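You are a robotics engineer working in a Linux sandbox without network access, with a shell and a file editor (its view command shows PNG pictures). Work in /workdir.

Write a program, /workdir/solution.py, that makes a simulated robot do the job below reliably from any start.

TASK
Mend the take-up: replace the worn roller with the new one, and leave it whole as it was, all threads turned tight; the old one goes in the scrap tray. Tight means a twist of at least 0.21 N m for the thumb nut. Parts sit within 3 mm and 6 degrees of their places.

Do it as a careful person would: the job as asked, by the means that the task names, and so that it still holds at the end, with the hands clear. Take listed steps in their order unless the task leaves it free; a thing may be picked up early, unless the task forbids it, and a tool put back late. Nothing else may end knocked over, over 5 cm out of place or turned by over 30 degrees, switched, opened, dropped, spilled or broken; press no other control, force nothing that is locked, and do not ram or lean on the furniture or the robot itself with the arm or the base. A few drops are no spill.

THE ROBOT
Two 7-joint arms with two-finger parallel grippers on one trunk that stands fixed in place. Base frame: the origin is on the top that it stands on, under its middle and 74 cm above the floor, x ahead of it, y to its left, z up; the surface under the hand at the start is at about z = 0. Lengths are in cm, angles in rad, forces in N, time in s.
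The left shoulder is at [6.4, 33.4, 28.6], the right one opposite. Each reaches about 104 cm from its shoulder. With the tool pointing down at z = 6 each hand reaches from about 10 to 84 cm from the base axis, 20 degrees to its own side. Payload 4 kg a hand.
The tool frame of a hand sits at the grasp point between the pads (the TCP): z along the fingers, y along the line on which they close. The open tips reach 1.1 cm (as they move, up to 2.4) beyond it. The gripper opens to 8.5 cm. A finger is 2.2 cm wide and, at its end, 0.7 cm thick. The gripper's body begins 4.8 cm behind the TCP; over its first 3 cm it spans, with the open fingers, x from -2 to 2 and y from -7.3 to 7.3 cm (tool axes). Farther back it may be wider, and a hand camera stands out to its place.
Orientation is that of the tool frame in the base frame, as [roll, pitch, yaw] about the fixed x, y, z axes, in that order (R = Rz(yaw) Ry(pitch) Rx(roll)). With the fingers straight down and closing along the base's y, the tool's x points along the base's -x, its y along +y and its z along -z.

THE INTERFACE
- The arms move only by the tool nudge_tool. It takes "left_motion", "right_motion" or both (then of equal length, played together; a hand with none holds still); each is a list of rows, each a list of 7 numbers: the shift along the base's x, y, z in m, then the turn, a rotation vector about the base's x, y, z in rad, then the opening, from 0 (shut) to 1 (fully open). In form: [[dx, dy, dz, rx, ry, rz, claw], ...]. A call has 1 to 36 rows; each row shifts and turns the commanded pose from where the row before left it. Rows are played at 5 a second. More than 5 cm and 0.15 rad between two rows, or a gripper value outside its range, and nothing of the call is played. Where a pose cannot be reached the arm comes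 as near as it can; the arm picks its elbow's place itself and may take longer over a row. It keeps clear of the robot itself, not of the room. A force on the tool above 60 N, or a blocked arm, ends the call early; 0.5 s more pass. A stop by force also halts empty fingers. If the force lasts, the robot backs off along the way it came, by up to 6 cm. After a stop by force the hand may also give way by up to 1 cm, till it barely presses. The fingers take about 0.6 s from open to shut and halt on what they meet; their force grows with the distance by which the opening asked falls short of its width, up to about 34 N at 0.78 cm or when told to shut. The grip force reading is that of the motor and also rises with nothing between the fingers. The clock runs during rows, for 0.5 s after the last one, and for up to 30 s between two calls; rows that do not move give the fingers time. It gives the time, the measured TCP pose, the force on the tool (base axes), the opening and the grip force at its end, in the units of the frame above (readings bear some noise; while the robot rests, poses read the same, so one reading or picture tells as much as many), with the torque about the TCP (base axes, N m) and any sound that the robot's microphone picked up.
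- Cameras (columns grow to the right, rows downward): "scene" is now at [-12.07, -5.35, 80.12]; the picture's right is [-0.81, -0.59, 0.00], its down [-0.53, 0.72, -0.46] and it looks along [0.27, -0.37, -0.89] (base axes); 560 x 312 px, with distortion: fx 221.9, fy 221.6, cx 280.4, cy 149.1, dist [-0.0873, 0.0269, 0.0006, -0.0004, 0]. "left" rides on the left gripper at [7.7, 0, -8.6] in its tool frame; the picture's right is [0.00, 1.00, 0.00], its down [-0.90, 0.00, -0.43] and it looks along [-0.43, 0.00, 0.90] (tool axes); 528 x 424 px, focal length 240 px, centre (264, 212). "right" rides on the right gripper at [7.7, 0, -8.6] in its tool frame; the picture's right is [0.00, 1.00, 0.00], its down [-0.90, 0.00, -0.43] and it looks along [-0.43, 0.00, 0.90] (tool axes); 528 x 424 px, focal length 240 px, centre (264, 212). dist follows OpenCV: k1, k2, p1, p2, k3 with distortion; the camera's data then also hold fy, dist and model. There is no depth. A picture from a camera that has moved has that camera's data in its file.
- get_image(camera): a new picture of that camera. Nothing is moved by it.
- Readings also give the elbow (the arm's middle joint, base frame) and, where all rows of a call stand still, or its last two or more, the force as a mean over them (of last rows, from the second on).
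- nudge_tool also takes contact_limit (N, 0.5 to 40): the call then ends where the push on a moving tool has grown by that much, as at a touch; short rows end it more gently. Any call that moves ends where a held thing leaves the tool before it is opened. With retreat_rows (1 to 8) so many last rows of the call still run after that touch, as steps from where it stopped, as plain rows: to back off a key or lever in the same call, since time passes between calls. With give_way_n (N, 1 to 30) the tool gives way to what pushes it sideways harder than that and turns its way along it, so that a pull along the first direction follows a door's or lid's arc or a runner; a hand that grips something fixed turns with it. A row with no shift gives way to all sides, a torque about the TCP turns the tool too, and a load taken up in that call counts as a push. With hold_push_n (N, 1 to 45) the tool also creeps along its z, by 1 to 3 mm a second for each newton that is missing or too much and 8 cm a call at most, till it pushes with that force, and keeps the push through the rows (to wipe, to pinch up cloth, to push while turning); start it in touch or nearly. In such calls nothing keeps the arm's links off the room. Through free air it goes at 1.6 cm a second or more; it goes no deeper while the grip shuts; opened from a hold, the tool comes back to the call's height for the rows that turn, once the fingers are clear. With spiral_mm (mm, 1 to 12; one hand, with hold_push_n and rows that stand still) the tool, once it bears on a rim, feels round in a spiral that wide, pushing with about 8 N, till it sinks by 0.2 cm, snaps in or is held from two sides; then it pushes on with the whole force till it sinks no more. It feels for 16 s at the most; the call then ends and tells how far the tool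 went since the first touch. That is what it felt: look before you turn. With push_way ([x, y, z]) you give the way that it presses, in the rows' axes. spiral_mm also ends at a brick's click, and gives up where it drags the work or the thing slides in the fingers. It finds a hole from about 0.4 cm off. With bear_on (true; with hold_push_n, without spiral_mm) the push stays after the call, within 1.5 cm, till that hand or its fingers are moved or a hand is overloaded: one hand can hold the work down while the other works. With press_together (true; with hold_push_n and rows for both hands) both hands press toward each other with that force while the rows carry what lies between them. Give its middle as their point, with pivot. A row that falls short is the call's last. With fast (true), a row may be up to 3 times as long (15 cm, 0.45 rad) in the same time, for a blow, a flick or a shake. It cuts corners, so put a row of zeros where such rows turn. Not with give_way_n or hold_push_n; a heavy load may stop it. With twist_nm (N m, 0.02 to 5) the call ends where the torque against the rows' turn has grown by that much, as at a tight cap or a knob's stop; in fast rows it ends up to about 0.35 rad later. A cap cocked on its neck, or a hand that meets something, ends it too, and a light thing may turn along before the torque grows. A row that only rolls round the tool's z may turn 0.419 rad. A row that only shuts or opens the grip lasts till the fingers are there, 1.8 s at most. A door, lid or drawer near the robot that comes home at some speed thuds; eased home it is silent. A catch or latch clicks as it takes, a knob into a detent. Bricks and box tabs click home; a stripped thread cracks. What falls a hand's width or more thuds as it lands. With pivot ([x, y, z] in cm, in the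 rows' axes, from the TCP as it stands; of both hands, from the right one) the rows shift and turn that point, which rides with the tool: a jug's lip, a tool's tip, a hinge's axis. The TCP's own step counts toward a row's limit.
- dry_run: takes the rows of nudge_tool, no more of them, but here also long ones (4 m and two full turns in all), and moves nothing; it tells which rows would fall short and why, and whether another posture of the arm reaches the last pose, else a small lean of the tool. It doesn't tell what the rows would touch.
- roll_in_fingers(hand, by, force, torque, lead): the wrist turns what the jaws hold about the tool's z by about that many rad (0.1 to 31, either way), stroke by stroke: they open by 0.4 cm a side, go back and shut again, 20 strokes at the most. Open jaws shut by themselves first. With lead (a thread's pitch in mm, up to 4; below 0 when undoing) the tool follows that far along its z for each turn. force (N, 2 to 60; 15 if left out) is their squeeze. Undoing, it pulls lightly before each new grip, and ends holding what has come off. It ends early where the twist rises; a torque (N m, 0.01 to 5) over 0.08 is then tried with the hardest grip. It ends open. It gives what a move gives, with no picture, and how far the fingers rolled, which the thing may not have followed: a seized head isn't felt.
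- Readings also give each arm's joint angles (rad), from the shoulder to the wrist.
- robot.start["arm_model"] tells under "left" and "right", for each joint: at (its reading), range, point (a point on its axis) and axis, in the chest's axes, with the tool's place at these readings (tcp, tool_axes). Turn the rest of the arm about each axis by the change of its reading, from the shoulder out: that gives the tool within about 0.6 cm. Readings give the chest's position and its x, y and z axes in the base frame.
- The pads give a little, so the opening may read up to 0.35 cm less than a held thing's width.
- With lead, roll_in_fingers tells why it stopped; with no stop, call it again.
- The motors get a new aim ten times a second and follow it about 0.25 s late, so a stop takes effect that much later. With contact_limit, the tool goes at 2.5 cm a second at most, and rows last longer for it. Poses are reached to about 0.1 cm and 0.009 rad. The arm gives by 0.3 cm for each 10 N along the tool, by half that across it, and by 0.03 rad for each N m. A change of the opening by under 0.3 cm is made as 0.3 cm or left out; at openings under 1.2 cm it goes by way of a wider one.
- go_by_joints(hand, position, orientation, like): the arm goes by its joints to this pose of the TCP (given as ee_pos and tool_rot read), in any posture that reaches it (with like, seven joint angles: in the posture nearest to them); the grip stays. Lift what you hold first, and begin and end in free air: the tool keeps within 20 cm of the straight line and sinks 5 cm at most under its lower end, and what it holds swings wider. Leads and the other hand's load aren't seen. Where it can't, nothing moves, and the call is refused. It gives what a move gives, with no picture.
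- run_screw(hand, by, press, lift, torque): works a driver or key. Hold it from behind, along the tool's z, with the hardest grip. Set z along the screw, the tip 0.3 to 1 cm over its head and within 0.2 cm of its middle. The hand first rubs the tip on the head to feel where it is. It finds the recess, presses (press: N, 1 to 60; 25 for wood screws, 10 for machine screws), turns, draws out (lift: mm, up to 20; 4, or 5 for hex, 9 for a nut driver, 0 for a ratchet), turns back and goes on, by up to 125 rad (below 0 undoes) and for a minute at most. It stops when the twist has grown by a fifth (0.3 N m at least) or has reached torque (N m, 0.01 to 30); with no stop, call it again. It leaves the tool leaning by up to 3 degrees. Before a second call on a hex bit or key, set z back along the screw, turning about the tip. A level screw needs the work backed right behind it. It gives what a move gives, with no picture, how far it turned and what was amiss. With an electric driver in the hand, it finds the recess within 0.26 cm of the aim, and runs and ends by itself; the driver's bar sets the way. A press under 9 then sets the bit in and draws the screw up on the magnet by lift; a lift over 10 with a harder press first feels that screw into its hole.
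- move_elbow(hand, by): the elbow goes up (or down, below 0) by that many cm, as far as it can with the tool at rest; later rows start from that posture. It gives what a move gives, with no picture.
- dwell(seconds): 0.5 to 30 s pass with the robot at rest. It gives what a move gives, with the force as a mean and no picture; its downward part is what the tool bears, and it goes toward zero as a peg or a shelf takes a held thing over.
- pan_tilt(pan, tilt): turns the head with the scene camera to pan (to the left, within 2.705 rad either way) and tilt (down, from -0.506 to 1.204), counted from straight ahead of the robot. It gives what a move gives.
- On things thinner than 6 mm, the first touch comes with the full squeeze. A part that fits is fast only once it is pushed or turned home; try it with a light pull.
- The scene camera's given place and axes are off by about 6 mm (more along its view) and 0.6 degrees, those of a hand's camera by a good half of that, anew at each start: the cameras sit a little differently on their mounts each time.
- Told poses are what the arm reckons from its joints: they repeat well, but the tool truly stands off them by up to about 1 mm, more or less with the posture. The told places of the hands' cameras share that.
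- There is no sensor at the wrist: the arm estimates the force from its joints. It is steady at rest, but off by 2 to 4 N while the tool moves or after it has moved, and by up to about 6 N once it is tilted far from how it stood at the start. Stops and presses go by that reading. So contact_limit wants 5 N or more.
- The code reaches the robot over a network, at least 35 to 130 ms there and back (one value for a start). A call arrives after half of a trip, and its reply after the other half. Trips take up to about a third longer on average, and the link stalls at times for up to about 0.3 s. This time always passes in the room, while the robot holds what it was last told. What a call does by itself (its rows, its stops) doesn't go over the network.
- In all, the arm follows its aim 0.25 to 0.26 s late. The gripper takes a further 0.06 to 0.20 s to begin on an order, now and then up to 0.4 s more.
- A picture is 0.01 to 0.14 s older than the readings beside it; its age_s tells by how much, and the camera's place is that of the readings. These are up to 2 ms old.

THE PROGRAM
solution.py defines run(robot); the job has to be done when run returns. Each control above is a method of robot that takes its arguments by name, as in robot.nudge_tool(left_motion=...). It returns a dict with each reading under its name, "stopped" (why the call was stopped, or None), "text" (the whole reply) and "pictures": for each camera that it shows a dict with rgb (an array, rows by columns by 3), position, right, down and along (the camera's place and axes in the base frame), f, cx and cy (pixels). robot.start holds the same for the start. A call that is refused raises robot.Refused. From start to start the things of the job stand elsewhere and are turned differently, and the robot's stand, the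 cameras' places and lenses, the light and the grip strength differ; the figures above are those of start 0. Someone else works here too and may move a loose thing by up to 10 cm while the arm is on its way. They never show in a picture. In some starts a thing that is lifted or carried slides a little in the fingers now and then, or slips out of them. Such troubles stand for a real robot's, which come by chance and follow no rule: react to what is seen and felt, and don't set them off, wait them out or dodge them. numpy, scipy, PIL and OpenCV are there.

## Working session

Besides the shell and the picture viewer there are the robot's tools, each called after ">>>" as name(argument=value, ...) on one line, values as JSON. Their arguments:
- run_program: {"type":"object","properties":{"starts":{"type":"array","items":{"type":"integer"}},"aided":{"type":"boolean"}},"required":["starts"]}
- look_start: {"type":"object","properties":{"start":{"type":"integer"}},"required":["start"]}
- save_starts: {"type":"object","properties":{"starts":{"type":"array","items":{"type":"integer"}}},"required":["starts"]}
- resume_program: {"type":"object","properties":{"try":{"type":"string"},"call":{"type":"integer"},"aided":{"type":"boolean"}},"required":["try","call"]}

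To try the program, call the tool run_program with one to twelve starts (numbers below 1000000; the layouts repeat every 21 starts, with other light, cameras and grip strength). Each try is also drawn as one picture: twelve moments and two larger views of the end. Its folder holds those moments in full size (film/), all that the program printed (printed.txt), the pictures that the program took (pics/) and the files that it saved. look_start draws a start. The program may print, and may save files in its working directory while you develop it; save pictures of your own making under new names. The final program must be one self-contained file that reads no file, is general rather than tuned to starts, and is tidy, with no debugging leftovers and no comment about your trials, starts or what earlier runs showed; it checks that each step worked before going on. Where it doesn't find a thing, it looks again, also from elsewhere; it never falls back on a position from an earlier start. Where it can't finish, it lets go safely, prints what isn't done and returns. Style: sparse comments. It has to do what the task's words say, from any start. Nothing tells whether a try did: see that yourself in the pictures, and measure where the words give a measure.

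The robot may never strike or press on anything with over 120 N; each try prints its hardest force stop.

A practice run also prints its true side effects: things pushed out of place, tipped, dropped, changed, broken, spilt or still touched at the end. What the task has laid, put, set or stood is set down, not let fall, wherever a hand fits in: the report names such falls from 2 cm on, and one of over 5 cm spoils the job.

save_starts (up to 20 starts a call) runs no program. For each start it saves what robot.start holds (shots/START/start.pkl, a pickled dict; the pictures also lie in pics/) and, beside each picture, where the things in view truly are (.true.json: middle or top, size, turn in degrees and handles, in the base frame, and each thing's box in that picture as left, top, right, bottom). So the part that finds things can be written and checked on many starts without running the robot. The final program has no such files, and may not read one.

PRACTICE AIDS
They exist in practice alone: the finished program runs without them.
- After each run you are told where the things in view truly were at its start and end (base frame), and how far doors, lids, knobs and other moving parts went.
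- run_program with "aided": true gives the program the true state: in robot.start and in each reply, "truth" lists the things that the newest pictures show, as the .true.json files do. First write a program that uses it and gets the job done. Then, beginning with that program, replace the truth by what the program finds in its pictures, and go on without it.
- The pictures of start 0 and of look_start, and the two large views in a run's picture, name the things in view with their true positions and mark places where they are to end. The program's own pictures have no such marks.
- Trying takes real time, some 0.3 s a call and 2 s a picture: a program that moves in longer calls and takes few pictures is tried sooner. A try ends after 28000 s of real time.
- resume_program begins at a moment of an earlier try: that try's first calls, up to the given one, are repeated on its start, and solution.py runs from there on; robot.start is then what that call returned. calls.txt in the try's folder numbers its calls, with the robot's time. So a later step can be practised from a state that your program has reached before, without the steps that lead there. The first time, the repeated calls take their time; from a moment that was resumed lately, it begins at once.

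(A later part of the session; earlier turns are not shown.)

```bash
cd /workdir && wc src/*.py && cat src/a_geometry.py src/b_models.py
```

```text
  200   947  7126 src/a_geometry.py
  195  1297  9212 src/b_models.py
  258  1825 15033 src/c_vision.py
  260  1407 11779 src/d_arm.py
  345  2146 18776 src/e_cell.py
  478  2864 24450 src/f_job.py
 1736 10486 86376 total
"""Mend the take-up: swap its worn roller for the new one. Lengths are in cm."""
import contextlib
import copy
import functools
import itertools

import cv2
import numpy as np
from scipy.spatial import ConvexHull
from scipy.spatial.transform import Rotation

UP = np.array([0.0, 0.0, 1.0])


class Trouble(Exception):
    """A step did not work out."""


class Setback(Trouble):
    """A try at a step did not work out, and another one may."""


# ---------------------------------------------------------------- poses and solids

def pose(at=(0, 0, 0), turn=(0, 0, 0)):
    """One pose, or one for each row of `turn`."""
    R = Rotation.from_rotvec(np.array(turn, float)).as_matrix()
    T = np.zeros((*R.shape[:-2], 4, 4))
    T[..., :3, :3], T[..., :3, 3], T[..., 3, 3] = R, at, 1
    return T


def flat(x, y, z=0.0, yaw=0.0):
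    return pose((x, y, z), (0, 0, yaw))


def inv(T):
    return np.linalg.inv(T)


def carry(T, points):
    """Points moved by one pose, or by each of a stack of poses."""
    return points @ T[..., :3, :3].swapaxes(-1, -2) + (T[:3, 3] if T.ndim == 2 else T[:, None, :3, 3])


def heading(T):
    return np.arctan2(T[1, 0], T[0, 0])


def rotvec(R):
    return Rotation.from_matrix(R[..., :3, :3]).as_rotvec()


def wrap(angle, period=2 * np.pi):
    return (angle + period / 2) % period - period / 2


def unit(v):
    return v / np.maximum(np.linalg.norm(v, axis=-1, keepdims=True), 1e-9)


def onto(a, b):
    """The least turn that takes one direction onto another."""
    axis = np.cross(a, b)
    return unit(axis + (1e-8, 0, 0)) * np.arctan2(np.linalg.norm(axis), np.dot(a, b))


def gap(A, B):
    return np.linalg.norm(A[:3, 3] - B[:3, 3])


def raised(T, by):
    return pose(UP * by) @ T


class Solid:
    """A convex piece: its corners, face planes and edges."""

    def __init__(self, corners, colour=None, drawn=True):
        self.corners, self.colour, self.drawn = np.array(corners, float), colour, drawn
        self.middle = self.corners.mean(0)
        self.radius = np.linalg.norm(self.corners - self.middle, axis=1).max()
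        hull = ConvexHull(self.corners)
        self.planes = np.unique(hull.equations.round(5) + 0.0, axis=0)
        self.edges = []
        for i, j in itertools.product(range(len(hull.simplices) if drawn else 0), range(3)):
            k = hull.neighbors[i, j]
            n, m = hull.equations[i, :3], hull.equations[k, :3]
            if i < k and n @ m < 0.9999:
                a, b = self.corners[np.delete(hull.simplices[i], j)]
                self.edges.append((a, b, n, m))


def corners(x, y, z):
    return np.array(list(itertools.product(x, y, z)), float)


def box(x, y, z, colour=None, drawn=True):
    return Solid(corners(x, y, z), colour, drawn)


def ring(radius, count=24):
    a = np.arange(count) * 2 * np.pi / count
    return np.stack([np.cos(a), np.sin(a)], 1) * np.reshape(radius, (-1, 1))


def rod(axis, span, radius, colour=None, at=(0, 0, 0), drawn=True, sides=24):
    ends = [np.insert(ring(radius, sides), axis, s, axis=1) for s in span]
    return Solid(np.vstack(ends) + at, colour, drawn)


def limb(a, b, radius):
    ball = radius * unit(np.delete(corners(*[(-1, 0, 1)] * 3), 13, axis=0))
    return Solid(np.vstack([a + ball, b + ball]), drawn=False)


def loop(points, normal):
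    """Edges of a closed outline that is drawn on a face."""
    return [(a, b, normal, normal) for a, b in zip(points, np.roll(points, -1, 0))]


def circle(x, y, z, radius, side=1):
    return loop(np.insert(ring(radius, 16), 2, 0, axis=1) + (x, y, z), UP * side)


def rim(points, z, side):
    """Edges of a level outline, counterclockwise, between a top or bottom face and its walls."""
    return [(a, b, n, unit(np.cross(b - a, UP))) for a, b, n, _ in loop(np.insert(points, 2, z, axis=1), UP * side)]


def rounded(x, y, radius):
    arcs = ring(radius, 24)[1::2]
    return arcs + np.sign(arcs) * (x - radius, y - radius)


def facing(rows, eye):
    """Which edge points face an eye at this place, or at each of these places."""
    a, b = (eye @ n.T > (rows[:, :3] * n).sum(1) for n in (rows[:, 6:9], rows[:, 9:12]))
    return np.where(rows[:, 12] > 0, a | b, a != b)


class Shape:
    """Solids, with points along their edges for matching to pictures."""

    def __init__(self, solids, outlines=(), spacing=0.25):
        self.solids, self.outlines = solids, list(outlines)
        self.colours = np.array([s.colour or "" for s in solids])
        self.corners = np.vstack([s.corners for s in solids])
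        self.low, self.high = self.corners.min(0), self.corners.max(0)
        rows = []
        for a, b, n, m in [e for s in solids for e in s.edges] + self.outlines:
            count = int(np.ceil(np.linalg.norm(b - a) / spacing))
            crease = not 0.8 < n @ m < 0.99999
            for t in (np.arange(count) + 0.5) / count:
                rows.append(np.r_[a + t * (b - a), unit(b - a), n, m, crease])
        self.rows = np.array(rows).reshape(-1, 13)
        self.sparse = np.random.default_rng(0).permutation(self.rows)[:240]

    def depth(self, eye, points, shrink=0.0):
        """Where the sight lines to the points first meet each solid (1 is at the point)."""
        first, sight = np.full((len(self.solids), len(points)), np.inf), points - eye
        lines = unit(sight)
        for row, s in zip(first, self.solids):
            to_middle = s.middle - eye
            near = np.flatnonzero(to_middle @ to_middle - (lines @ to_middle) ** 2 < (s.radius + 0.1) ** 2)
            start = s.planes[:, :3] @ eye + s.planes[:, 3] + shrink
            slope = sight[near] @ s.planes[:, :3].T
            t = -start / np.where(np.abs(slope) < 1e-9, 1e-9, slope)
            enter = np.where(slope < -1e-9, t, 0).max(1)
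            hit = enter < np.where(slope >= -1e-9, t, np.inf).min(1)
            row[near[hit]] = enter[hit]
        return first

    def distance(self, points, within):
        """A lower bound of each point's distance, close where it is under `within`."""
        d = np.linalg.norm(np.maximum(np.maximum(self.low - points, points - self.high), 0), axis=-1)
        near = d < within
        if near.any():
            p = points[near]
            exact = np.min([(p @ s.planes[:, :3].T + s.planes[:, 3]).max(-1) for s in self.solids], 0)
            d[near] = np.where(d[near] > 0, np.maximum(d[near], exact), exact)
        return d


def distances(points, members, within=2.0):
    """How far each point is from the nearest of these (shape, pose) pairs."""
    return np.min([shape.distance(carry(inv(T), points), within) for shape, T in members], 0)


def heights(points, members):
    """The same, with the bench top counted in."""
    return np.minimum(points[..., 2], distances(points, members))


def joined(members):
    """One shape out of several, each at its pose."""
    solids = [Solid(carry(T, s.corners), s.colour, s.drawn) for shape, T in members for s in shape.solids]
    outlines = [(carry(T, a), carry(T, b), T[:3, :3] @ n, T[:3, :3] @ m)
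                for shape, T in members for a, b, n, m in shape.outlines]
    return Shape(solids, outlines)


# ---------------------------------------------------------------- what things look like

STUD_X, STUD_TOP, POST_TOP, PITCH, THREAD = 7.5, 12.9, 10.1, 0.15, 0.9


def frame_shape():
    solids = [box((-10, 10), (-5.47, 5.47), (0, 1.57), "green")]
    for s in (-1, 1):
        post = [corners((s * 6.6, s * 8.4), (-3, 3), (1.57, 9.1)),
                corners((s * 6.83, s * 8.4), (-3, 3), (POST_TOP,))]
        solids += [Solid(np.vstack(post), "green"),
                   rod(2, (POST_TOP, STUD_TOP - 0.05), 0.37, None, (s * STUD_X, 0, 0))]
        for t in (-1, 1):
            lip = [corners((s * 5.55, s * 6.6), (t * 2.15, t * 3), (1.57, 8.8)),
                   corners((s * 5.55, s * 6.6), (t * 2.45, t * 3), (9.75,))]
            solids.append(Solid(np.vstack(lip), "green"))
    return Shape(solids)


def roller_shape(colour):
    solids = [Solid(np.vstack([corners((s * 5.33, s * 6.55), (-2.11, 2.11), (-1.91, 1.91)),
                               corners((s * 5.33, s * 6.55), (-1.91, 1.91), (-2.11, 2.11))]), "cream")
              for s in (-1, 1)]
    if colour == "brown":
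        solids += [rod(0, (s * 1.73, s * 4.95), 1.9, colour) for s in (-1, 1)]
        solids.append(rod(0, (-1.73, 1.73), 1.8, "cream"))
    else:
        solids.append(rod(0, (-4.95, 4.95), 1.9, colour))
    return Shape(solids)


def bar_shape():
    holes = [e for s in (-1, 1) for t in (-1, 1) for e in circle(s * STUD_X, 0, t * 0.6, 0.5, t)]
    return Shape([box((-9, 9), (-1.49, 1.49), (-0.6, 0.6), "yellow")], holes)


def nut_shape():
    star = ring(1.57 - 0.09 * np.cos(np.arange(48) * np.pi / 3), 48)
    outlines = rim(star, 1.1, 1) + rim(star, -0.28, -1) + circle(0, 0, 1.1, 0.45) + circle(0, 0, -1.1, 0.45, -1)
    walls = rim(ring(1.6, 16), 1.1, 1)
    outlines += 2 * [(a, a - 1.38 * UP, n, m) for (a, _, _, n), (*_, m) in zip(walls[1:] + walls, walls)]
    return Shape([rod(2, (-0.28, 1.1), 1.5, "dark", drawn=False), rod(2, (-1.1, -0.28), 0.8)],
                 outlines, spacing=0.15)


def tray_shape():
    foot, top = corners((-8.75, 8.75), (-4.75, 4.75), (0,)), corners((-9.25, 9.25), (-5.25, 5.25), (2.8,))
    walls = [np.vstack([foot[side], top[side]]) for side in ([0, 1], [2, 3], [0, 2], [1, 3])]
    solids = [Solid(np.vstack([w, w - 0.4 * np.sign(w) * (1, 1, 0)]), "red", drawn=False) for w in walls]
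    return Shape(solids + [box((-8.7, 8.7), (-4.7, 4.7), (0, 0.4), "red", drawn=False)],
                 rim(rounded(9.25, 5.25, 1), 2.8, 1) + rim(rounded(8.75, 4.75, 1), 0, -1))


def leaflet_shape():
    """A card that leans on its strut, with the three boldest of its figures."""
    card = pose((0, -9.65, 0), (np.radians(63.1), 0, 0))
    sheet = carry(card, corners((-21, 21), (0, 29.7), (0,)))
    figures = [((-18.5, -11.5), (16.5, 21.5)), ((-8.5, 3.5), (3, 10)), ((6, 19.3), (3, 10.5))]
    solids = [Solid(carry(card, corners(x, y, (0, 0.02))), "ink", drawn=False) for x, y in figures]
    solids += [Solid(carry(card, corners((8.5, 17), (5.3, 8), (0, 0.04))), "yellow", drawn=False),
               Solid(np.vstack([sheet, corners((-21, 21), (9.65,), (0,))]), drawn=False)]
    return Shape(solids, loop(sheet[[0, 2, 3, 1]], card[:3, 2]), spacing=1.0)


def mast_shape():
    return Shape([rod(2, (0, 9), 5.2, at=(-1, 0, 0), drawn=False, sides=12),
                  box((-13, 8.4), (-3.2, 3.2), (8.8, 12.8), drawn=False),
                  limb(np.array([-1.5, 0, 12.6]), np.array([-15.5, 0, 73]), 2.6)])


def tip_reach(width):
    """How far the finger tips stand beyond the TCP at this opening."""
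    return 1.1 + 5.3 * (np.sqrt(1 - (width / 11.43 - 0.085) ** 2) - 0.752)


@functools.lru_cache(None)
def gripper_shape(width):
    w, tip = width / 2, tip_reach(width)
    palm = [corners((-1.6, 1.6), (-3.3, 3.3), (-5.2,)), np.insert(ring(3.9, 12), 2, -8.0, axis=1)]
    solids = [Solid(np.vstack(palm), drawn=False)]
    for s in (-1, 1):
        link = [(w + 0.1, tip - 3.9), (w + 1.3, tip - 3.0), (w + 3.2, tip - 4.3), (6.3, -8), (0.6, -8)]
        solids += [box((-1.15, 1.15), (s * w, s * (w + 1.2)), (tip - 3.9, tip), drawn=False),
                   Solid([(x, s * y, z) for x in (-1.95, 1.95) for y, z in link], drawn=False)]
    return Shape(solids)


def hand_balls(width):
    """The hand, its camera and the wrist as balls: x, y, z, radius in the tool frame."""
    w, tip = width / 2, tip_reach(width)
    balls = [(0, 0, -9, 4.0), (0, 0, -13, 4.5), (0, 0, -18, 4.6), (0, 0, -24, 4.8), (0, 0, -31, 5.5),
             (7.6, 0, -9.8, 1.7), (-4.2, 0, -8.8, 1.6), (-4.2, 0, -11, 1.6)]
    for s in (-1, 1):
        balls += [(x, s * (w + 0.4), tip - back, 0.4 + 0.1 * (back > 1))
                  for x in (-0.7, 0.7) for back in (0.4, 1.5, 2.6)]
        balls += [(0, s * (w + 1.7), tip - 4.9, 1.7), (-0.7, s * 5.3, -7, 1.9), (0.7, s * 5.3, -7, 1.9)]
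    return np.array(balls)


DOWN = np.diag([1.0, -1.0, -1.0])


def tool_pose(at, yaw, pitch=0.0):
    """Fingers down and the camera toward yaw; pitch lifts the camera's side."""
    T = flat(*at, yaw)
    T[:3, :3] = T[:3, :3] @ DOWN
    return T @ pose(turn=(0, pitch, 0))


def grasps(yaws, leans, pitches, backs, height=0.0):
    """Tool poses in a part's frame (angles in degrees), and how far back each is from the best one."""
    options = list(itertools.product(np.radians(yaws), np.radians(leans), np.radians(pitches), backs))
    poses = [pose(UP * height, (lean, 0, 0)) @ tool_pose((0, 0, 0), yaw, pitch) @ pose(-back * UP)
             for yaw, lean, pitch, back in options]
    return np.array(poses), np.array([back - backs[0] for *_, back in options])


class Thing:
    """A thing on the bench. Its pose T is in the base frame, or in its holder's if it has one."""

    def __init__(self, name, shape, period=np.pi, sides=UP[None]):
        self.name, self.shape, self.period = name, shape, period
        self.attitudes = np.array([pose(-(shape.corners @ up).min() * UP, onto(up, UP)) for up in sides])
        self.rest = self.attitudes[0]
        self.size = np.linalg.norm((shape.high - shape.low)[:2])
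        self.T = self.holder = None

    @property
    def where(self):
        return self.T if self.holder is None else self.holder.where @ self.T

    @property
    def known(self):
        return self.T is not None and (not isinstance(self.holder, Thing) or self.holder.known)

    @property
    def askew(self):
        return self.holder is None and not np.allclose(self.T, self.resting(self.T), atol=0.01)

    def put(self, where, holder=None):
        self.T, self.holder = where if holder is None else inv(holder.where) @ where, holder

    def resting(self, T):
        """The nearest pose in which it lies on the bench with one of its sides up."""
        *up, height = max(self.attitudes[:, 2], key=lambda row: row[:3] @ T[2, :3])
        return pose((*T[:2, 3], height), rotvec(T @ pose(turn=onto(up, T[2, :3]))))


class Part(Thing):
    """A part of the take-up. Its middle is at the entry height when it meets the frame from above.

    It comes to rest there at its slot and is fast at its seat. It looks the same after each of its rolls.
    """

    tumbles = pose(turn=np.radians([(0, 0, 0), (45, 0, 0), (90, 0, 0), (180, 0, 0), (0, 90, 0)]))

    def __init__(self, name, shape, width, holds, seat, entry, rolls=1, period=np.pi, rim_sides=4):
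        super().__init__(name, shape, period, np.vstack([UP, np.insert(ring(1, rim_sides), 2, 0, axis=1), -UP]))
        self.width, (self.grasps, self.grasp_costs), self.seat, self.entry = width, holds, seat, entry
        self.rolls = pose(turn=corners(np.arange(rolls) * 2 * np.pi / rolls, (0,), (0,)))
        counts = np.ceil((shape.high - shape.low) / 2.5).astype(int) + 1
        self.bulk = corners(*[np.linspace(*span) for span in zip(shape.low, shape.high, counts)])
        self.outline = self.bulk[self.bulk[:, 2] == shape.low[2]] * (1, 1, 0)
        self.flesh = np.vstack([0.2 * s.middle + 0.8 * s.corners[::1 + len(s.corners) // 20] for s in shape.solids if s.colour])
        self.looseness = 0.8 / np.sqrt((shape.high ** 2).sum() - shape.high ** 2)
        self.booked, self.slot = None, seat

    @property
    def topples(self):
        """By how many quarter turns it is from upright."""
        return round(1 - self.where[2, 2])

    def upright(self, T):
        return max(T @ self.rolls, key=lambda same: same[2, 2])


def roller(name, colour, height):
    holds = grasps((0, 180), (0, -12, 12, -24, 24), (0, -8, 8, -16, 16, -25, 25, -35, 35, -45, 45), (1.3, 1.7))
    return Part(name, roller_shape(colour), 3.75, holds, flat(0, 0, height), POST_TOP + 2.1, rolls=4)


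def bridge_bar():
    holds = grasps((0, 180), (0,), (0, -12, 12, -24, 24), (2.0, 2.3, 2.6))
    return Part("bridge bar", bar_shape(), 3.0, holds, flat(0, 0, POST_TOP + 0.6), STUD_TOP + 0.6, rolls=2)


def thumb_nut(name, end):
    pitches = [s * p for p in (0, 20, 35, 45, 55, 90, 125, 135, 145, 180) for s in (-1, 1)][1:-1]
    holds = grasps(np.arange(16) * 22.5, (0,), pitches, (1.4, 1.8, 2.2, 2.6), height=0.35)
    seat = flat(end * STUD_X, 0, POST_TOP + 2.3)
    nut = Part(name, nut_shape(), 3.15, holds, seat, STUD_TOP + 1.1, period=np.pi / 4, rim_sides=16)
    nut.slot = raised(seat, THREAD)
    return nut
```

```bash
cd /workdir && cat src/c_vision.py src/d_arm.py
```

```text
# ---------------------------------------------------------------- seeing

# Lightness, red over green and green over blue (the bench top has 1, 0, 0), then their tolerances.
COLOURS = {"yellow": ((0.95, 0.24, 0.70), (0.70, 0.25, 0.42)),
           "green": ((0.55, -0.20, 0.05), (0.50, 0.13, 0.16)),
           "red": ((0.68, 1.05, -0.03), (0.70, 0.60, 0.30)),
           "blue": ((0.80, -0.58, -0.28), (0.80, 0.42, 0.26)),
           "dark": ((0.33, 0.02, -0.04), (0.33, 0.16, 0.20)),
           "brown": ((0.48, 0.27, 0.15), (0.40, 0.20, 0.16)),
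           "ink": ((0.35, -0.10, 0.05), (0.35, 0.70, 0.60)),
           "bench": ((1.1, 0.0, 0.0), (0.75, 0.11, 0.11)),
           "cream": ((1.25, 0.04, 0.08), (0.80, 0.09, 0.055))}


def colour_signs(rgb):
    """For each colour a map from -1 (not there) to 1.

    "Dark" is also grey with a sheen, if darker than its surroundings. "Shiny" is where the light changes fast.
    """
    smooth = cv2.GaussianBlur(rgb.astype(np.float32), (0, 0), 0.8) + 4
    light = smooth.mean(2)
    plain = (np.ptp(smooth, axis=2) < 0.3 * light) & (light >= np.percentile(light, 40))
    r, g, b = (smooth / np.median(smooth[plain] if plain.any() else smooth[0], 0)).transpose(2, 0, 1)
    light = (r + g + b) / 3
    tint = np.dstack([light, (r - g) / light, (g - b) / light])
    signs = {name: 3 - 3 * np.linalg.norm((tint - middle) / spread, axis=2)
             for name, (middle, spread) in COLOURS.items()}
    darker = 1 - light / cv2.morphologyEx(light, cv2.MORPH_CLOSE, np.ones((55, 55)))
    greyish = 3 - 3 * np.linalg.norm((tint - COLOURS["dark"][0])[..., 1:], axis=2) / 0.12
    signs["dark"] = np.maximum(signs["dark"], np.minimum(darker / 0.08 - 2.5, greyish))
    signs["shiny"] = cv2.morphologyEx(np.log(light), cv2.MORPH_GRADIENT, np.ones((7, 7))) / 0.1 - 2
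    return {name: np.clip(sign, -1, 1).astype(np.float32) for name, sign in signs.items()}


def sample(image, uv, method=cv2.INTER_LINEAR):
    uv = uv.astype(np.float32)
    return cv2.remap(image, uv[..., 0], uv[..., 1], method, borderMode=cv2.BORDER_REPLICATE)


class Shot:
    """A picture freed of distortion. Screens are (shape, pose) pairs that may hide things in it."""

    STEP = 4

    def __init__(self, picture, screens, fix):
        self.f, self.centre = picture["f"], np.array([picture["cx"], picture["cy"]]) - 0.5
        rgb = np.asarray(picture["rgb"])
        if picture.get("dist") is not None:
            lens, ideal = (np.array([[self.f, 0, self.centre[0]], [0, fy, self.centre[1]], [0, 0, 1]])
                           for fy in (picture["fy"], self.f))
            rgb = cv2.undistort(rgb, lens, np.array(picture["dist"], float), None, ideal)
        axes = np.array([picture["right"], picture["down"], picture["along"]]).T
        self.told = pose(picture["position"], rotvec(axes))
        self.camera = self.told @ fix
        self.size = np.array(rgb.shape[1::-1])
        self.tone = cv2.GaussianBlur(np.sqrt(rgb.astype(np.float32) / 255 + 0.02), (0, 0), 0.7)
        self.signs = colour_signs(rgb)
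        self.grid = np.dstack(np.meshgrid(*[np.arange(0, n + self.STEP, self.STEP) for n in self.size]))
        self.robot = np.full(self.grid.shape[:2], np.inf)
        self.robot = cv2.erode(self.depths(screens), np.ones((3, 3)))

    def project(self, points, camera=None):
        p = carry(inv(self.camera if camera is None else camera), points)
        return p[..., :2] / np.maximum(p[..., 2:], 0.5) * self.f + self.centre, p[..., 2]

    def layers(self, shape, T):
        """The depth of each solid of a shape on the coarse grid of pixels."""
        rays = np.insert((self.grid.reshape(-1, 2) - self.centre) / self.f, 2, 1, axis=1)
        to_shape = inv(T) @ self.camera
        return shape.depth(to_shape[:3, 3], carry(to_shape, rays)).reshape(-1, *self.grid.shape[:2])

    def depths(self, screens):
        return np.min([self.robot] + [self.layers(*screen).min(0) for screen in screens], 0)

    def shows(self, uv, depth, nearest):
        inside = (depth > 2) & (uv > 4).all(-1) & (uv < self.size - 5).all(-1)
        cell = np.rint(np.clip(uv, 0, self.size - 1) / self.STEP).astype(int)
        return inside & (depth < nearest[cell[..., 1], cell[..., 0]])

    def edges(self, shape, T, screens):
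        """The shape's edge points that should show, their pixels and the normals there."""
        eye = self.camera[:3, 3]
        rows = shape.rows[facing(shape.rows, carry(inv(T), eye))]
        local, along = rows[:, :3], rows[:, 3:6]
        points = carry(T, local)
        uv, depth = self.project(points)
        tangent = self.project(carry(T, local + 0.01 * along))[0] - uv
        seen = self.shows(uv, depth, self.robot) & (np.linalg.norm(tangent, axis=1) * depth > 0.0025 * self.f)
        for other, place in [(shape, T), *screens]:
            shrink, slack = (0.03, 0.12) if other is shape else (-0.03, 0.25)
            first = other.depth(carry(inv(place), eye), carry(inv(place), points[seen]), shrink).min(0)
            seen[seen] = first > 1 - slack / depth[seen]
        return local[seen], uv[seen], unit(tangent[seen])[:, ::-1] * (-1, 1)

    def nearest_edges(self, uv, normals, reach):
        """How far along each normal the likeliest edge lies, and how strong it is."""
        steps = np.arange(-reach - 1, reach + 1.01, 0.5)
        line = uv[:, None] + steps[:, None] * normals[:, None]
        sideways = normals[:, None, ::-1] * (1, -1)
        profile = sum(sample(self.tone, line + s * sideways, cv2.INTER_CUBIC) for s in (-1, 0, 1)) / 3
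        slope = np.linalg.norm(profile[:, 2:] - profile[:, :-2], axis=2)
        before, here, after, steps = slope[:, :-2], slope[:, 1:-1], slope[:, 2:], steps[2:-2]
        strength = np.where((here >= before) & (here > after), np.minimum(here / 0.1, 1), 0)
        best = np.arange(len(uv)), (strength * np.exp(-0.5 * (steps / (0.6 * reach)) ** 2)).argmax(1)
        peak = 0.25 * (before - after)[best] / np.minimum((before - 2 * here + after)[best], -1e-6)
        return steps[best[1]] + np.clip(peak, -0.25, 0.25), strength[best]

    def likeness(self, shape, T, screens):
        """From 0 to 1: how well outline and colours bear out a shape at this pose."""
        _, uv, normals = self.edges(shape, T, screens)
        if len(uv) < min(0.1 * len(shape.rows), 60):
            return 0.0
        offset, strength = self.nearest_edges(uv, normals, 2)
        outline = (np.exp(-0.5 * offset ** 2) * np.minimum(strength / 0.25, 1)).mean()
        layers = self.layers(shape, T)
        seen = self.shows(self.grid, layers.min(0), self.depths(screens))
        votes = [self.signs[c][v, u] for c, (u, v) in zip(shape.colours[layers.argmin(0)[seen]], self.grid[seen]) if c]
        return outline * min(1, 0.8 + 0.8 * np.mean(votes)) if votes else 0.0

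    def candidates(self, thing, screens, around, radius, count=4):
        """Resting poses at which each colour of the thing shows in its place and not round it."""
        cell, reach = np.clip(thing.size / 40, 0.35, 1.0), radius + thing.size / 2 + 2
        steps = np.arange(-reach, reach, cell)
        places = np.dstack(np.meshgrid(around[0] + steps, around[1] + steps))
        nearest = self.depths(screens)

        @functools.lru_cache(None)
        def from_above(colour, height):
            uv, depth = self.project(np.insert(places, 2, height, axis=2))
            return sample(self.signs[colour], uv) * self.shows(uv, depth, nearest)

        def vote(colour, levels, yaw):
            total = 0.0
            for height, weights in levels.items():
                turn = cv2.getRotationMatrix2D((len(weights) // 2,) * 2, -np.degrees(yaw), 1)
                total += cv2.filter2D(from_above(colour, height), -1, cv2.warpAffine(weights, turn, weights.shape))
            return total

        marks = top_view(thing.shape, thing.rest, cell)
        yaws = np.arange(0, thing.period, np.clip(4 * cell / thing.size, 0.1, 0.5))
        scores = np.array([sum(share * (1 + vote(colour, inside, yaw)) * (1 - vote(colour, around_it, yaw)) / 4
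                               for colour, share, inside, around_it in marks) for yaw in yaws])
        score, turn = scores.max(0), yaws[scores.argmax(0)]
        peaks = (score == cv2.dilate(score, np.ones((5, 5)))) & (score > 0.33)
        peaks &= np.linalg.norm(places - around[:2], axis=2) < radius
        found = [(s, flat(*p, 0, a) @ thing.rest) for s, p, a in zip(score[peaks], places[peaks], turn[peaks])]
        return sorted(found, key=lambda f: -f[0])[:count]

    def edge_distances(self):
        """For each of eight directions, how far each pixel is from an edge that runs that way."""
        dx, dy = (cv2.Sobel(self.tone, -1, *order) for order in ((1, 0), (0, 1)))
        way = np.take_along_axis(np.arctan2(dx, -dy), np.hypot(dx, dy).argmax(2)[..., None], 2)[..., 0]
        lines = cv2.Canny(np.uint8(250 * self.tone), 22, 40, L2gradient=True) > 0
        return np.array([cv2.distanceTransform(np.uint8(~lines | (np.abs(wrap(way - a, np.pi)) > 0.33)), cv2.DIST_L2, 3)
                         for a in np.arange(8) * np.pi / 8])

    def rough_likeness(self, part, poses, screens, colour, nearest, blur):
        """A quick likeness for many poses, less for those that float or sink in; `blur` is the leeway in cm."""
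        rows = part.shape.sparse
        i, k = np.nonzero(facing(rows, carry(inv(poses), self.camera[None, :3, 3])[:, 0]))
        uv, depth = self.project(carry(poses, rows[:, :3])[i, k])
        du, dv = (self.project(carry(poses, rows[:, :3] + 0.05 * rows[:, 3:6])[i, k])[0] - uv).T
        seen = self.shows(uv, depth, nearest)
        u, v = np.rint(uv[seen]).astype(int).T
        distance = self.edge_distances[np.rint(np.arctan2(dv, du)[seen] * 8 / np.pi).astype(int) % 8, v, u]
        hits = np.exp(-distance / np.maximum(blur * self.f / depth[seen], 1))
        outline = np.bincount(i[seen], hits, len(poses)) / np.bincount(i, 0.25 + 0.75 * seen, len(poses))
        uv, depth = self.project(carry(poses, part.flesh))
        colours = (1 + (sample(colour, uv) * self.shows(uv, depth, nearest)).mean(1)) / 2
        footing = heights(carry(poses, rows[:40, :3]), screens).min(1)
        return outline * colours * np.exp(-np.maximum(np.abs(footing - 0.25) - 0.55, 0) / 4)

    def askew_candidates(self, part, screens, around, radius, rng):
        """Poses at any height and tilt that fit, found by trying many of each kind and bettering the best."""
        nearest = self.depths(screens) + 1.5
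        colour = np.max([self.signs[c] for c in set(part.shape.colours) if c], 0)
        wild = rng.choice([0, 0.25, 1], (400, 1000, 1))
        places = np.r_[around[:2], 0] + rng.normal(0, 0.4 * radius, (400, 1000, 3)) * (1, 1, 0)
        places += UP * (part.rest[2, 3] + np.abs(rng.normal(0, 7 * wild)))
        uv, depth = self.project(places)
        likely = np.flatnonzero((sample(cv2.dilate(colour, np.ones((9, 9))), uv) > 0) & self.shows(uv, depth, nearest))
        for tumble in part.tumbles if len(likely) else []:
            seeds = rng.choice(likely, 4800)
            spin, tilt = UP * rng.uniform(-np.pi, np.pi, (4800, 1)), rng.normal(0, 0.8 * wild.flat[seeds], (3, 4800)).T
            poses = pose(places.reshape(-1, 3)[seeds], spin) @ pose(turn=tilt) @ tumble
            for count, blur in ((60, 0.7), (40, 0.6), (24, 0.45), (16, 0.3), (10, 0.2), (6, 0.15), (4, 0.1)):
                scores = self.rough_likeness(part, poses, screens, colour, nearest, blur).reshape(-1, 16)
                top = np.argsort(-scores.max(1))[:count]
                best = poses[16 * top + scores[top].argmax(1)]
                poses, steps = np.repeat(best, 16, 0), blur * np.tile(np.linspace(0, 1, 16), count)[:, None]
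                sight = unit(poses[:, :3, 3] - self.camera[:3, 3])
                poses[:, :3, 3] += rng.normal(0, 0.8 * steps * np.ones(3)) + rng.normal(0, 3 * steps) * sight
                poses = poses @ pose(turn=rng.normal(0, steps * part.looseness))
            yield from best


def top_view(shape, T, cell):
    """For each colour seen from above: its share, then its cells and those round it, by height."""
    half = int(np.linalg.norm(np.maximum(-shape.low, shape.high)[:2]) / cell) + 5
    steps = np.arange(-half, half + 1) * cell
    ground = corners(steps, steps, (0,))[:, [1, 0, 2]]
    heights = 1e4 * (1 - shape.depth(carry(inv(T), 1e4 * UP), carry(inv(T), ground)))
    top = np.maximum(heights.max(0), -1).reshape(len(steps), -1)
    colours = shape.colours[heights.argmax(0)].reshape(top.shape)
    patches = {str(c): np.where(colours == c, top, -1) for c in np.unique(colours[top >= 0]) if c}
    total = sum(np.sqrt((patch >= 0).sum()) for patch in patches.values())

    def by_height(cells, height):
        level = np.round(height / (2 * cell)) * 2 * cell
        return {h: np.float32((cells & (level == h)) / cells.sum()) for h in np.unique(level[cells])}

    marks = []
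    for colour, patch in patches.items():
        near, far = (cv2.dilate(patch, np.ones((n, n))) for n in (3, 7))
        marks.append((colour, np.sqrt((patch >= 0).sum()) / total,
                      by_height(patch >= 0, patch), by_height((far >= 0) & (near < 0), far)))
    return marks


def refine(shape, T, shots, screens, spread, reaches=(7, 4, 2.5, 2), axes=np.eye(4), camera_spread=(1e-5,) * 6):
    """Fit a shape's edges to pictures. Returns its pose and a correction of the camera's.

    The spreads say how far each may be off: shifts, then turns, the shape's along the given axes.
    """
    middle = pose(T[:3, 3], rotvec(axes))
    spreads, x = np.r_[spread, camera_spread], np.zeros(12)
    cameras = [shot.camera for shot in shots]

    def placed(x):
        return middle @ pose(x[:3], x[3:6]) @ inv(middle) @ T, pose(x[6:9], x[9:])

    for reach in reaches:
        matches, weights = [], []
        for shot, camera in zip(shots, cameras):
            view = copy.copy(shot)
            view.camera = camera @ placed(x)[1]
            points, uv, normals = view.edges(shape, placed(x)[0], screens)
            if len(points):
                offset, strength = view.nearest_edges(uv, normals, reach)
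                matches.append((shot, camera, points, uv + offset[:, None] * normals, normals))
                weights.append(strength)
        if not matches:
            break

        def misses(x):
            place, fix = placed(x)
            return np.concatenate([((shot.project(carry(place, points), camera @ fix)[0] - uv) * normals).sum(1)
                                   for shot, camera, points, uv, normals in matches])

        slopes = (np.stack([misses(x + 1e-5 * e) for e in np.eye(12)], 1) - misses(x)[:, None]) / 1e-5
        for _ in range(4):
            miss = misses(x)
            weighted = slopes.T * np.concatenate(weights) / (1 + (miss / (0.25 * reach)) ** 2) / 1.5
            x -= np.linalg.solve(weighted @ slopes + np.diag(spreads ** -2), weighted @ miss + x / spreads ** 2)
    return placed(x)


# ---------------------------------------------------------------- moving an arm

FULL_OPENING = 8.5


def to_state(T):
    """Place, turn about the vertical and lean: straight lines in these keep a load level."""
    R = T[:3, :3] @ DOWN
    x, y, z, w = Rotation.from_matrix(R).as_quat()
    yaw = wrap(2 * np.arctan2(z, w))
    return np.r_[T[:3, 3], yaw, rotvec(flat(0, 0, 0, -yaw)[:3, :3] @ R)[:2]]


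def to_poses(states):
    T = np.tile(np.eye(4), (len(states), 1, 1))
    turn = Rotation.from_rotvec(states[:, 3:4] * UP)
    lean = Rotation.from_rotvec(np.c_[states[:, 4:], np.zeros(len(states))])
    T[:, :3, :3], T[:, :3, 3] = (turn * lean).as_matrix() @ DOWN, states[:, :3]
    return T


def between(a, b, step, turn):
    d = b - a
    angle = abs(d[3]) + np.linalg.norm(d[4:])
    count = int(np.ceil(max(np.linalg.norm(d[:3]) / step, angle / turn, 1e-6)))
    return a + d * np.linspace(0, 1, count + 1)[1:, None]


def apart(a, b):
    return np.linalg.norm((a - b) * (1, 1, 1, 7, 20, 20), axis=-1)


def arrives(states, goal):
    return len(states) > 0 and apart(states[-1], goal) < 1e-6


def search(start, ends, advance, rng):
    """Grow random trees from the start and from the ends until they meet."""
    trees = [[start]], [[end] for end in ends]

    def grow(tree, target):
        branch = tree[apart(np.array([branch[-1] for branch in tree]), target).argmin()]
        states = advance(branch[-1], target)
        if len(states) > 1 or arrives(states, target):
            tree.append(branch + [states[-1 if arrives(states, target) else -2]])
            return tree[-1]
        return None

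    for i in range(500):
        tree, other = trees[i % 2], trees[1 - i % 2]
        target = tree[rng.integers(len(tree))][-1] + rng.normal(0, (9, 9, 7, 1.0, 0.12, 0.12))
        target[2], target[4:] = min(target[2] + 4, 48), target[4:] * rng.uniform(0.3, 1)
        first = grow(tree, target)
        second = first and grow(other, first[-1])
        if second and arrives(second, first[-1]):
            return (first + second[-2::-1])[::1 - 2 * (i % 2)]
    return None


def shortened(path, advance):
    short, i = [path[0]], 0
    while i < len(path) - 1:
        i = next((k for k in range(len(path) - 1, i + 1, -1) if arrives(advance(path[i], path[k]), path[k])), i + 1)
        short.append(path[i])
    return short


class Arm:
    def __init__(self, cell, side):
        self.cell, self.side = cell, side
        model = cell.robot.start["arm_model"][side]
        joints = np.array(model["point"])
        self.shoulder = np.array([*joints[0, :2], joints[1, 2]]) + cell.reading["chest position"]
        self.upper, self.fore, self.wrist = np.linalg.norm(
            np.diff([joints[1], joints[3], joints[5], model["tcp"]], axis=0), axis=1)
        self.column = Shape([rod(2, (0, self.shoulder[2] + 4), 6.4, at=self.shoulder * (1, 1, 0), drawn=False)])
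        self.claw = float(np.clip(self.width / FULL_OPENING, 0, 1))
        self.load, self.refused = None, []
        self.camera_fix = np.eye(4)
        self.rest = self.tool

    def read(self, name):
        return np.array(self.cell.reading[f"{self.side}_{name}"], float)

    @property
    def tool(self):
        return pose(self.read("ee_pos"), Rotation.from_euler("xyz", self.read("tool_rot")).as_rotvec())

    where = tool

    @property
    def width(self):
        return float(self.read("gripper_width"))

    def body(self, at_rest=False):
        T = self.rest if at_rest else self.tool
        elbow = self.posture(T[None])[0][0] if at_rest else self.read("elbow")
        wrist = carry(T, -self.wrist * UP)
        return Shape([limb(self.shoulder, elbow, 5.8), limb(elbow, wrist, 5.5),
                      limb(wrist, carry(T, -11 * UP), 5.0), limb(*carry(T, corners((0,), (-3.5, 3.5), (-3,))), 4.5),
                      limb(*carry(T, corners((3, 7.6), (0,), (-9.8,))), 2.0)])

    # ---- what the arm can do, reckoned for its elbow-up posture

    def posture(self, T):
        """Elbow, wrist and the slack (about cm) to the nearest joint limit, for each pose."""
        x, z = T[:, :3, 0], T[:, :3, 2]
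        wrist = T[:, :3, 3] - self.wrist * z
        span = np.linalg.norm(wrist - self.shoulder, axis=1)
        along = unit(wrist - self.shoulder)
        side = unit(np.cross(UP, along))
        foot = np.clip((span ** 2 + self.upper ** 2 - self.fore ** 2) / (2 * span), -self.upper, self.upper)
        elbow = (self.shoulder + along * foot[:, None]
                 + np.cross(along, side) * np.sqrt(self.upper ** 2 - foot ** 2)[:, None])
        fore = unit(wrist - elbow)
        hinge = unit(np.cross(fore, z))
        bend = np.arccos(np.clip((fore * z).sum(1), -1, 1))
        roll = np.arctan2((x * hinge).sum(1), (x * np.cross(z, hinge)).sum(1))
        swing = np.arctan2(along[:, 1], along[:, 0]) * np.sign(self.shoulder[1])
        slack = np.min([span - 25.2, self.upper + self.fore - 1.2 - span, 20 * (1.95 - bend), 20 * (bend - 0.2),
                        20 * (2.9 - np.abs(roll)), 20 * (2.9 - swing), 40 * (swing + 1.95),
                        20 * (hinge * side).sum(1), np.linalg.norm((wrist - self.shoulder)[:, :2], axis=1) - 15], 0)
        return elbow, wrist, slack

    def clearance(self, T, obstacles, width, load=None, table=True):
        """The least distance (up to 5) from hand, forearm and load to anything, for each pose."""
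        balls = hand_balls(width)
        if load is not None:
            balls = np.vstack([balls, np.c_[load, np.zeros(len(load))]])
        points = carry(T, balls[:, :3])
        elbow, wrist, _ = self.posture(T)
        forearm = wrist[:, None] + (elbow - wrist)[:, None] * np.linspace(0.2, 1, 5)[:, None]
        points, radii = np.concatenate([points, forearm], 1), np.r_[balls[:, 3], [5.0] * 5]
        least = np.minimum((points[..., 2] - radii).min(1), 5) if table else np.full(len(T), 5.0)
        for shape, place in obstacles:
            least = np.minimum(least, (shape.distance(carry(inv(place), points), radii + 5) - radii).min(1))
        return least

    def own_load(self):
        return None if self.load is None else carry(self.load.T, self.load.bulk)

    # ---- playing rows

    def rows(self, poses, claw=None):
        """Rows through these poses from the first on, without piling up rounding errors."""
        poses = np.array(poses)
        shifts = np.diff((poses[:, :3, 3] - poses[0, :3, 3]).round(2), axis=0) / 100
        turns = rotvec(poses[1:, :3, :3] @ poses[:-1, :3, :3].transpose(0, 2, 1))
        return np.c_[shifts, turns, np.full(len(shifts), self.claw if claw is None else claw)].tolist()

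    def still(self, count=1):
        return [[0.0] * 6 + [self.claw]] * count

    def closing(self, width):
        return [[0.0] * 6 + [float(np.clip(width / FULL_OPENING, 0, 1))]]

    def turning(self, angle, rise=0.0, claw=0.0):
        count = int(np.ceil(abs(angle) / 0.4))
        heights = np.diff(np.linspace(0, rise, count + 1).round(2)) / 100
        return [[0, 0, z, 0, 0, angle / count, claw] for z in heights]

    def play(self, rows, **options):
        """True if all rows were played."""
        for i in range(0, len(rows), 36):
            reply = self.cell.call("nudge_tool", **{f"{self.side}_motion": rows[i:i + 36]}, **options)
            self.claw = rows[i:i + 36][-1][6]
            if self.load and (self.width < self.load.width - 1 or "left the tool" in (reply["stopped"] or "")):
                raise Setback(f"the {self.let_go().name} slipped out of the fingers")
            if reply["stopped"] or "out of reach" in reply["text"]:
                return False
        return True

    def let_go(self):
        part, self.load = self.load, None
        part.put(part.where)
        return part

    def set_opening(self, width):
        self.play(self.closing(width))

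    def line(self, goal, step=2.0, start=None):
        a, b = to_state(self.tool if start is None else start), to_state(goal)
        b[3] = a[3] + wrap(b[3] - a[3])
        return self.rows(to_poses(np.vstack([a, between(a, b, step, 0.12)])))

    def slide(self, goal, step=2.0, **options):
        return self.play(self.line(goal, step), **options)

    def settle(self, goal, within=0.04, arm=2.0):
        """Work the tool onto a pose; `arm` is how far from the TCP the error counts."""
        for _ in range(6):
            T = self.tool
            off = np.linalg.norm((goal[:3, 3] - T[:3, 3]) * (1, 1, 0.3))
            if off < within and arm * np.linalg.norm(rotvec(inv(T) @ goal)) < within:
                return
            self.play(self.line(goal, 1.0) + self.still())

    # ---- routes

    def routes(self, goal):
        """Clear routes to a pose as lists of states: over the top if that will do, else found by search."""
        a, b = to_state(self.tool), to_state(goal)
        obstacles, load = self.cell.obstacles(self), self.own_load()
        width = max(self.width, self.claw * FULL_OPENING)

        def measure(states):
            T = to_poses(states)
            return np.stack([self.clearance(T, obstacles, width, load), self.posture(T)[2]])

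        def advance(p, q):
            """The states from p toward q as far as they keep the margin, which narrows at the ends."""
            states = between(p, q, 1.5, 0.1)
            away = np.linalg.norm(states[:, None, :3] - np.stack([a, b])[:, :3], axis=2)
            allowed = np.minimum([[margin], [0.0]], (at_ends[:, None] - 0.2 + 0.1 * away).min(2))
            return states[np.cumprod((measure(states) >= allowed).all(0)) > 0]

        at_ends = measure(np.stack([a, b]))
        ends = [b + 2 * np.pi * turns * np.eye(6)[3] for turns in (-1, 0, 1)]
        ends = sorted((end for end in ends if abs(end[3] - a[3]) < 2.6 * np.pi), key=lambda end: apart(a, end))
        for margin in (2.0, 1.0, 0.4):
            for rise, end in itertools.product((0, 4, 8, 14, 22), ends):
                z = max(a[2], b[2]) + rise
                path = [a, np.r_[a[:2], z, a[3:]], np.r_[end[:2], z, end[3:]], end]
                if z < 50 and all(arrives(advance(p, q), q) for p, q in zip(path, path[1:])):
                    yield shortened(path, advance)
                    break
            for _ in range(2):
                path = search(a, ends, advance, self.cell.rng)
                if path is None:
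                    break
                yield shortened(path, advance)

    def reaches(self, states):
        """Ask the robot whether the arm can go through these states."""
        fine = [states[:1]] + [between(p, q, 15, 0.7) for p, q in zip(states, states[1:])]
        rows = self.rows(to_poses(np.vstack(fine)))
        try:
            return "every row is in reach" in self.cell.robot.dry_run(**{f"{self.side}_motion": rows})["text"]
        except self.cell.robot.Refused:
            return False

    def go(self, goal, then=()):
        """Go to a pose round all obstacles; False, unmoved, unless it and those in `then` are in reach."""
        for path in itertools.islice(self.routes(goal), 6):
            check = np.array([path[-1], *map(to_state, then)])
            check[:, 3] = np.unwrap(check[:, 3])
            if not self.reaches([*path[:-1], *check]):
                continue
            states = [path[0]]
            for p, q in zip(path, path[1:]):
                leg = between(p, q, 3.0 if self.load else 4.0, 0.14)
                before = leg[-2] if len(leg) > 1 else p
                states += [*leg[:-1], 0.3 * before + 0.7 * q, q, q]
            if not self.play(self.rows(to_poses(np.array(states)))) and gap(self.tool, goal) > 1:
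                raise Setback(f"the {self.side} arm was stopped on its way")
            return True
        self.refused.append(then[0] if len(then) else goal)
        return False
```

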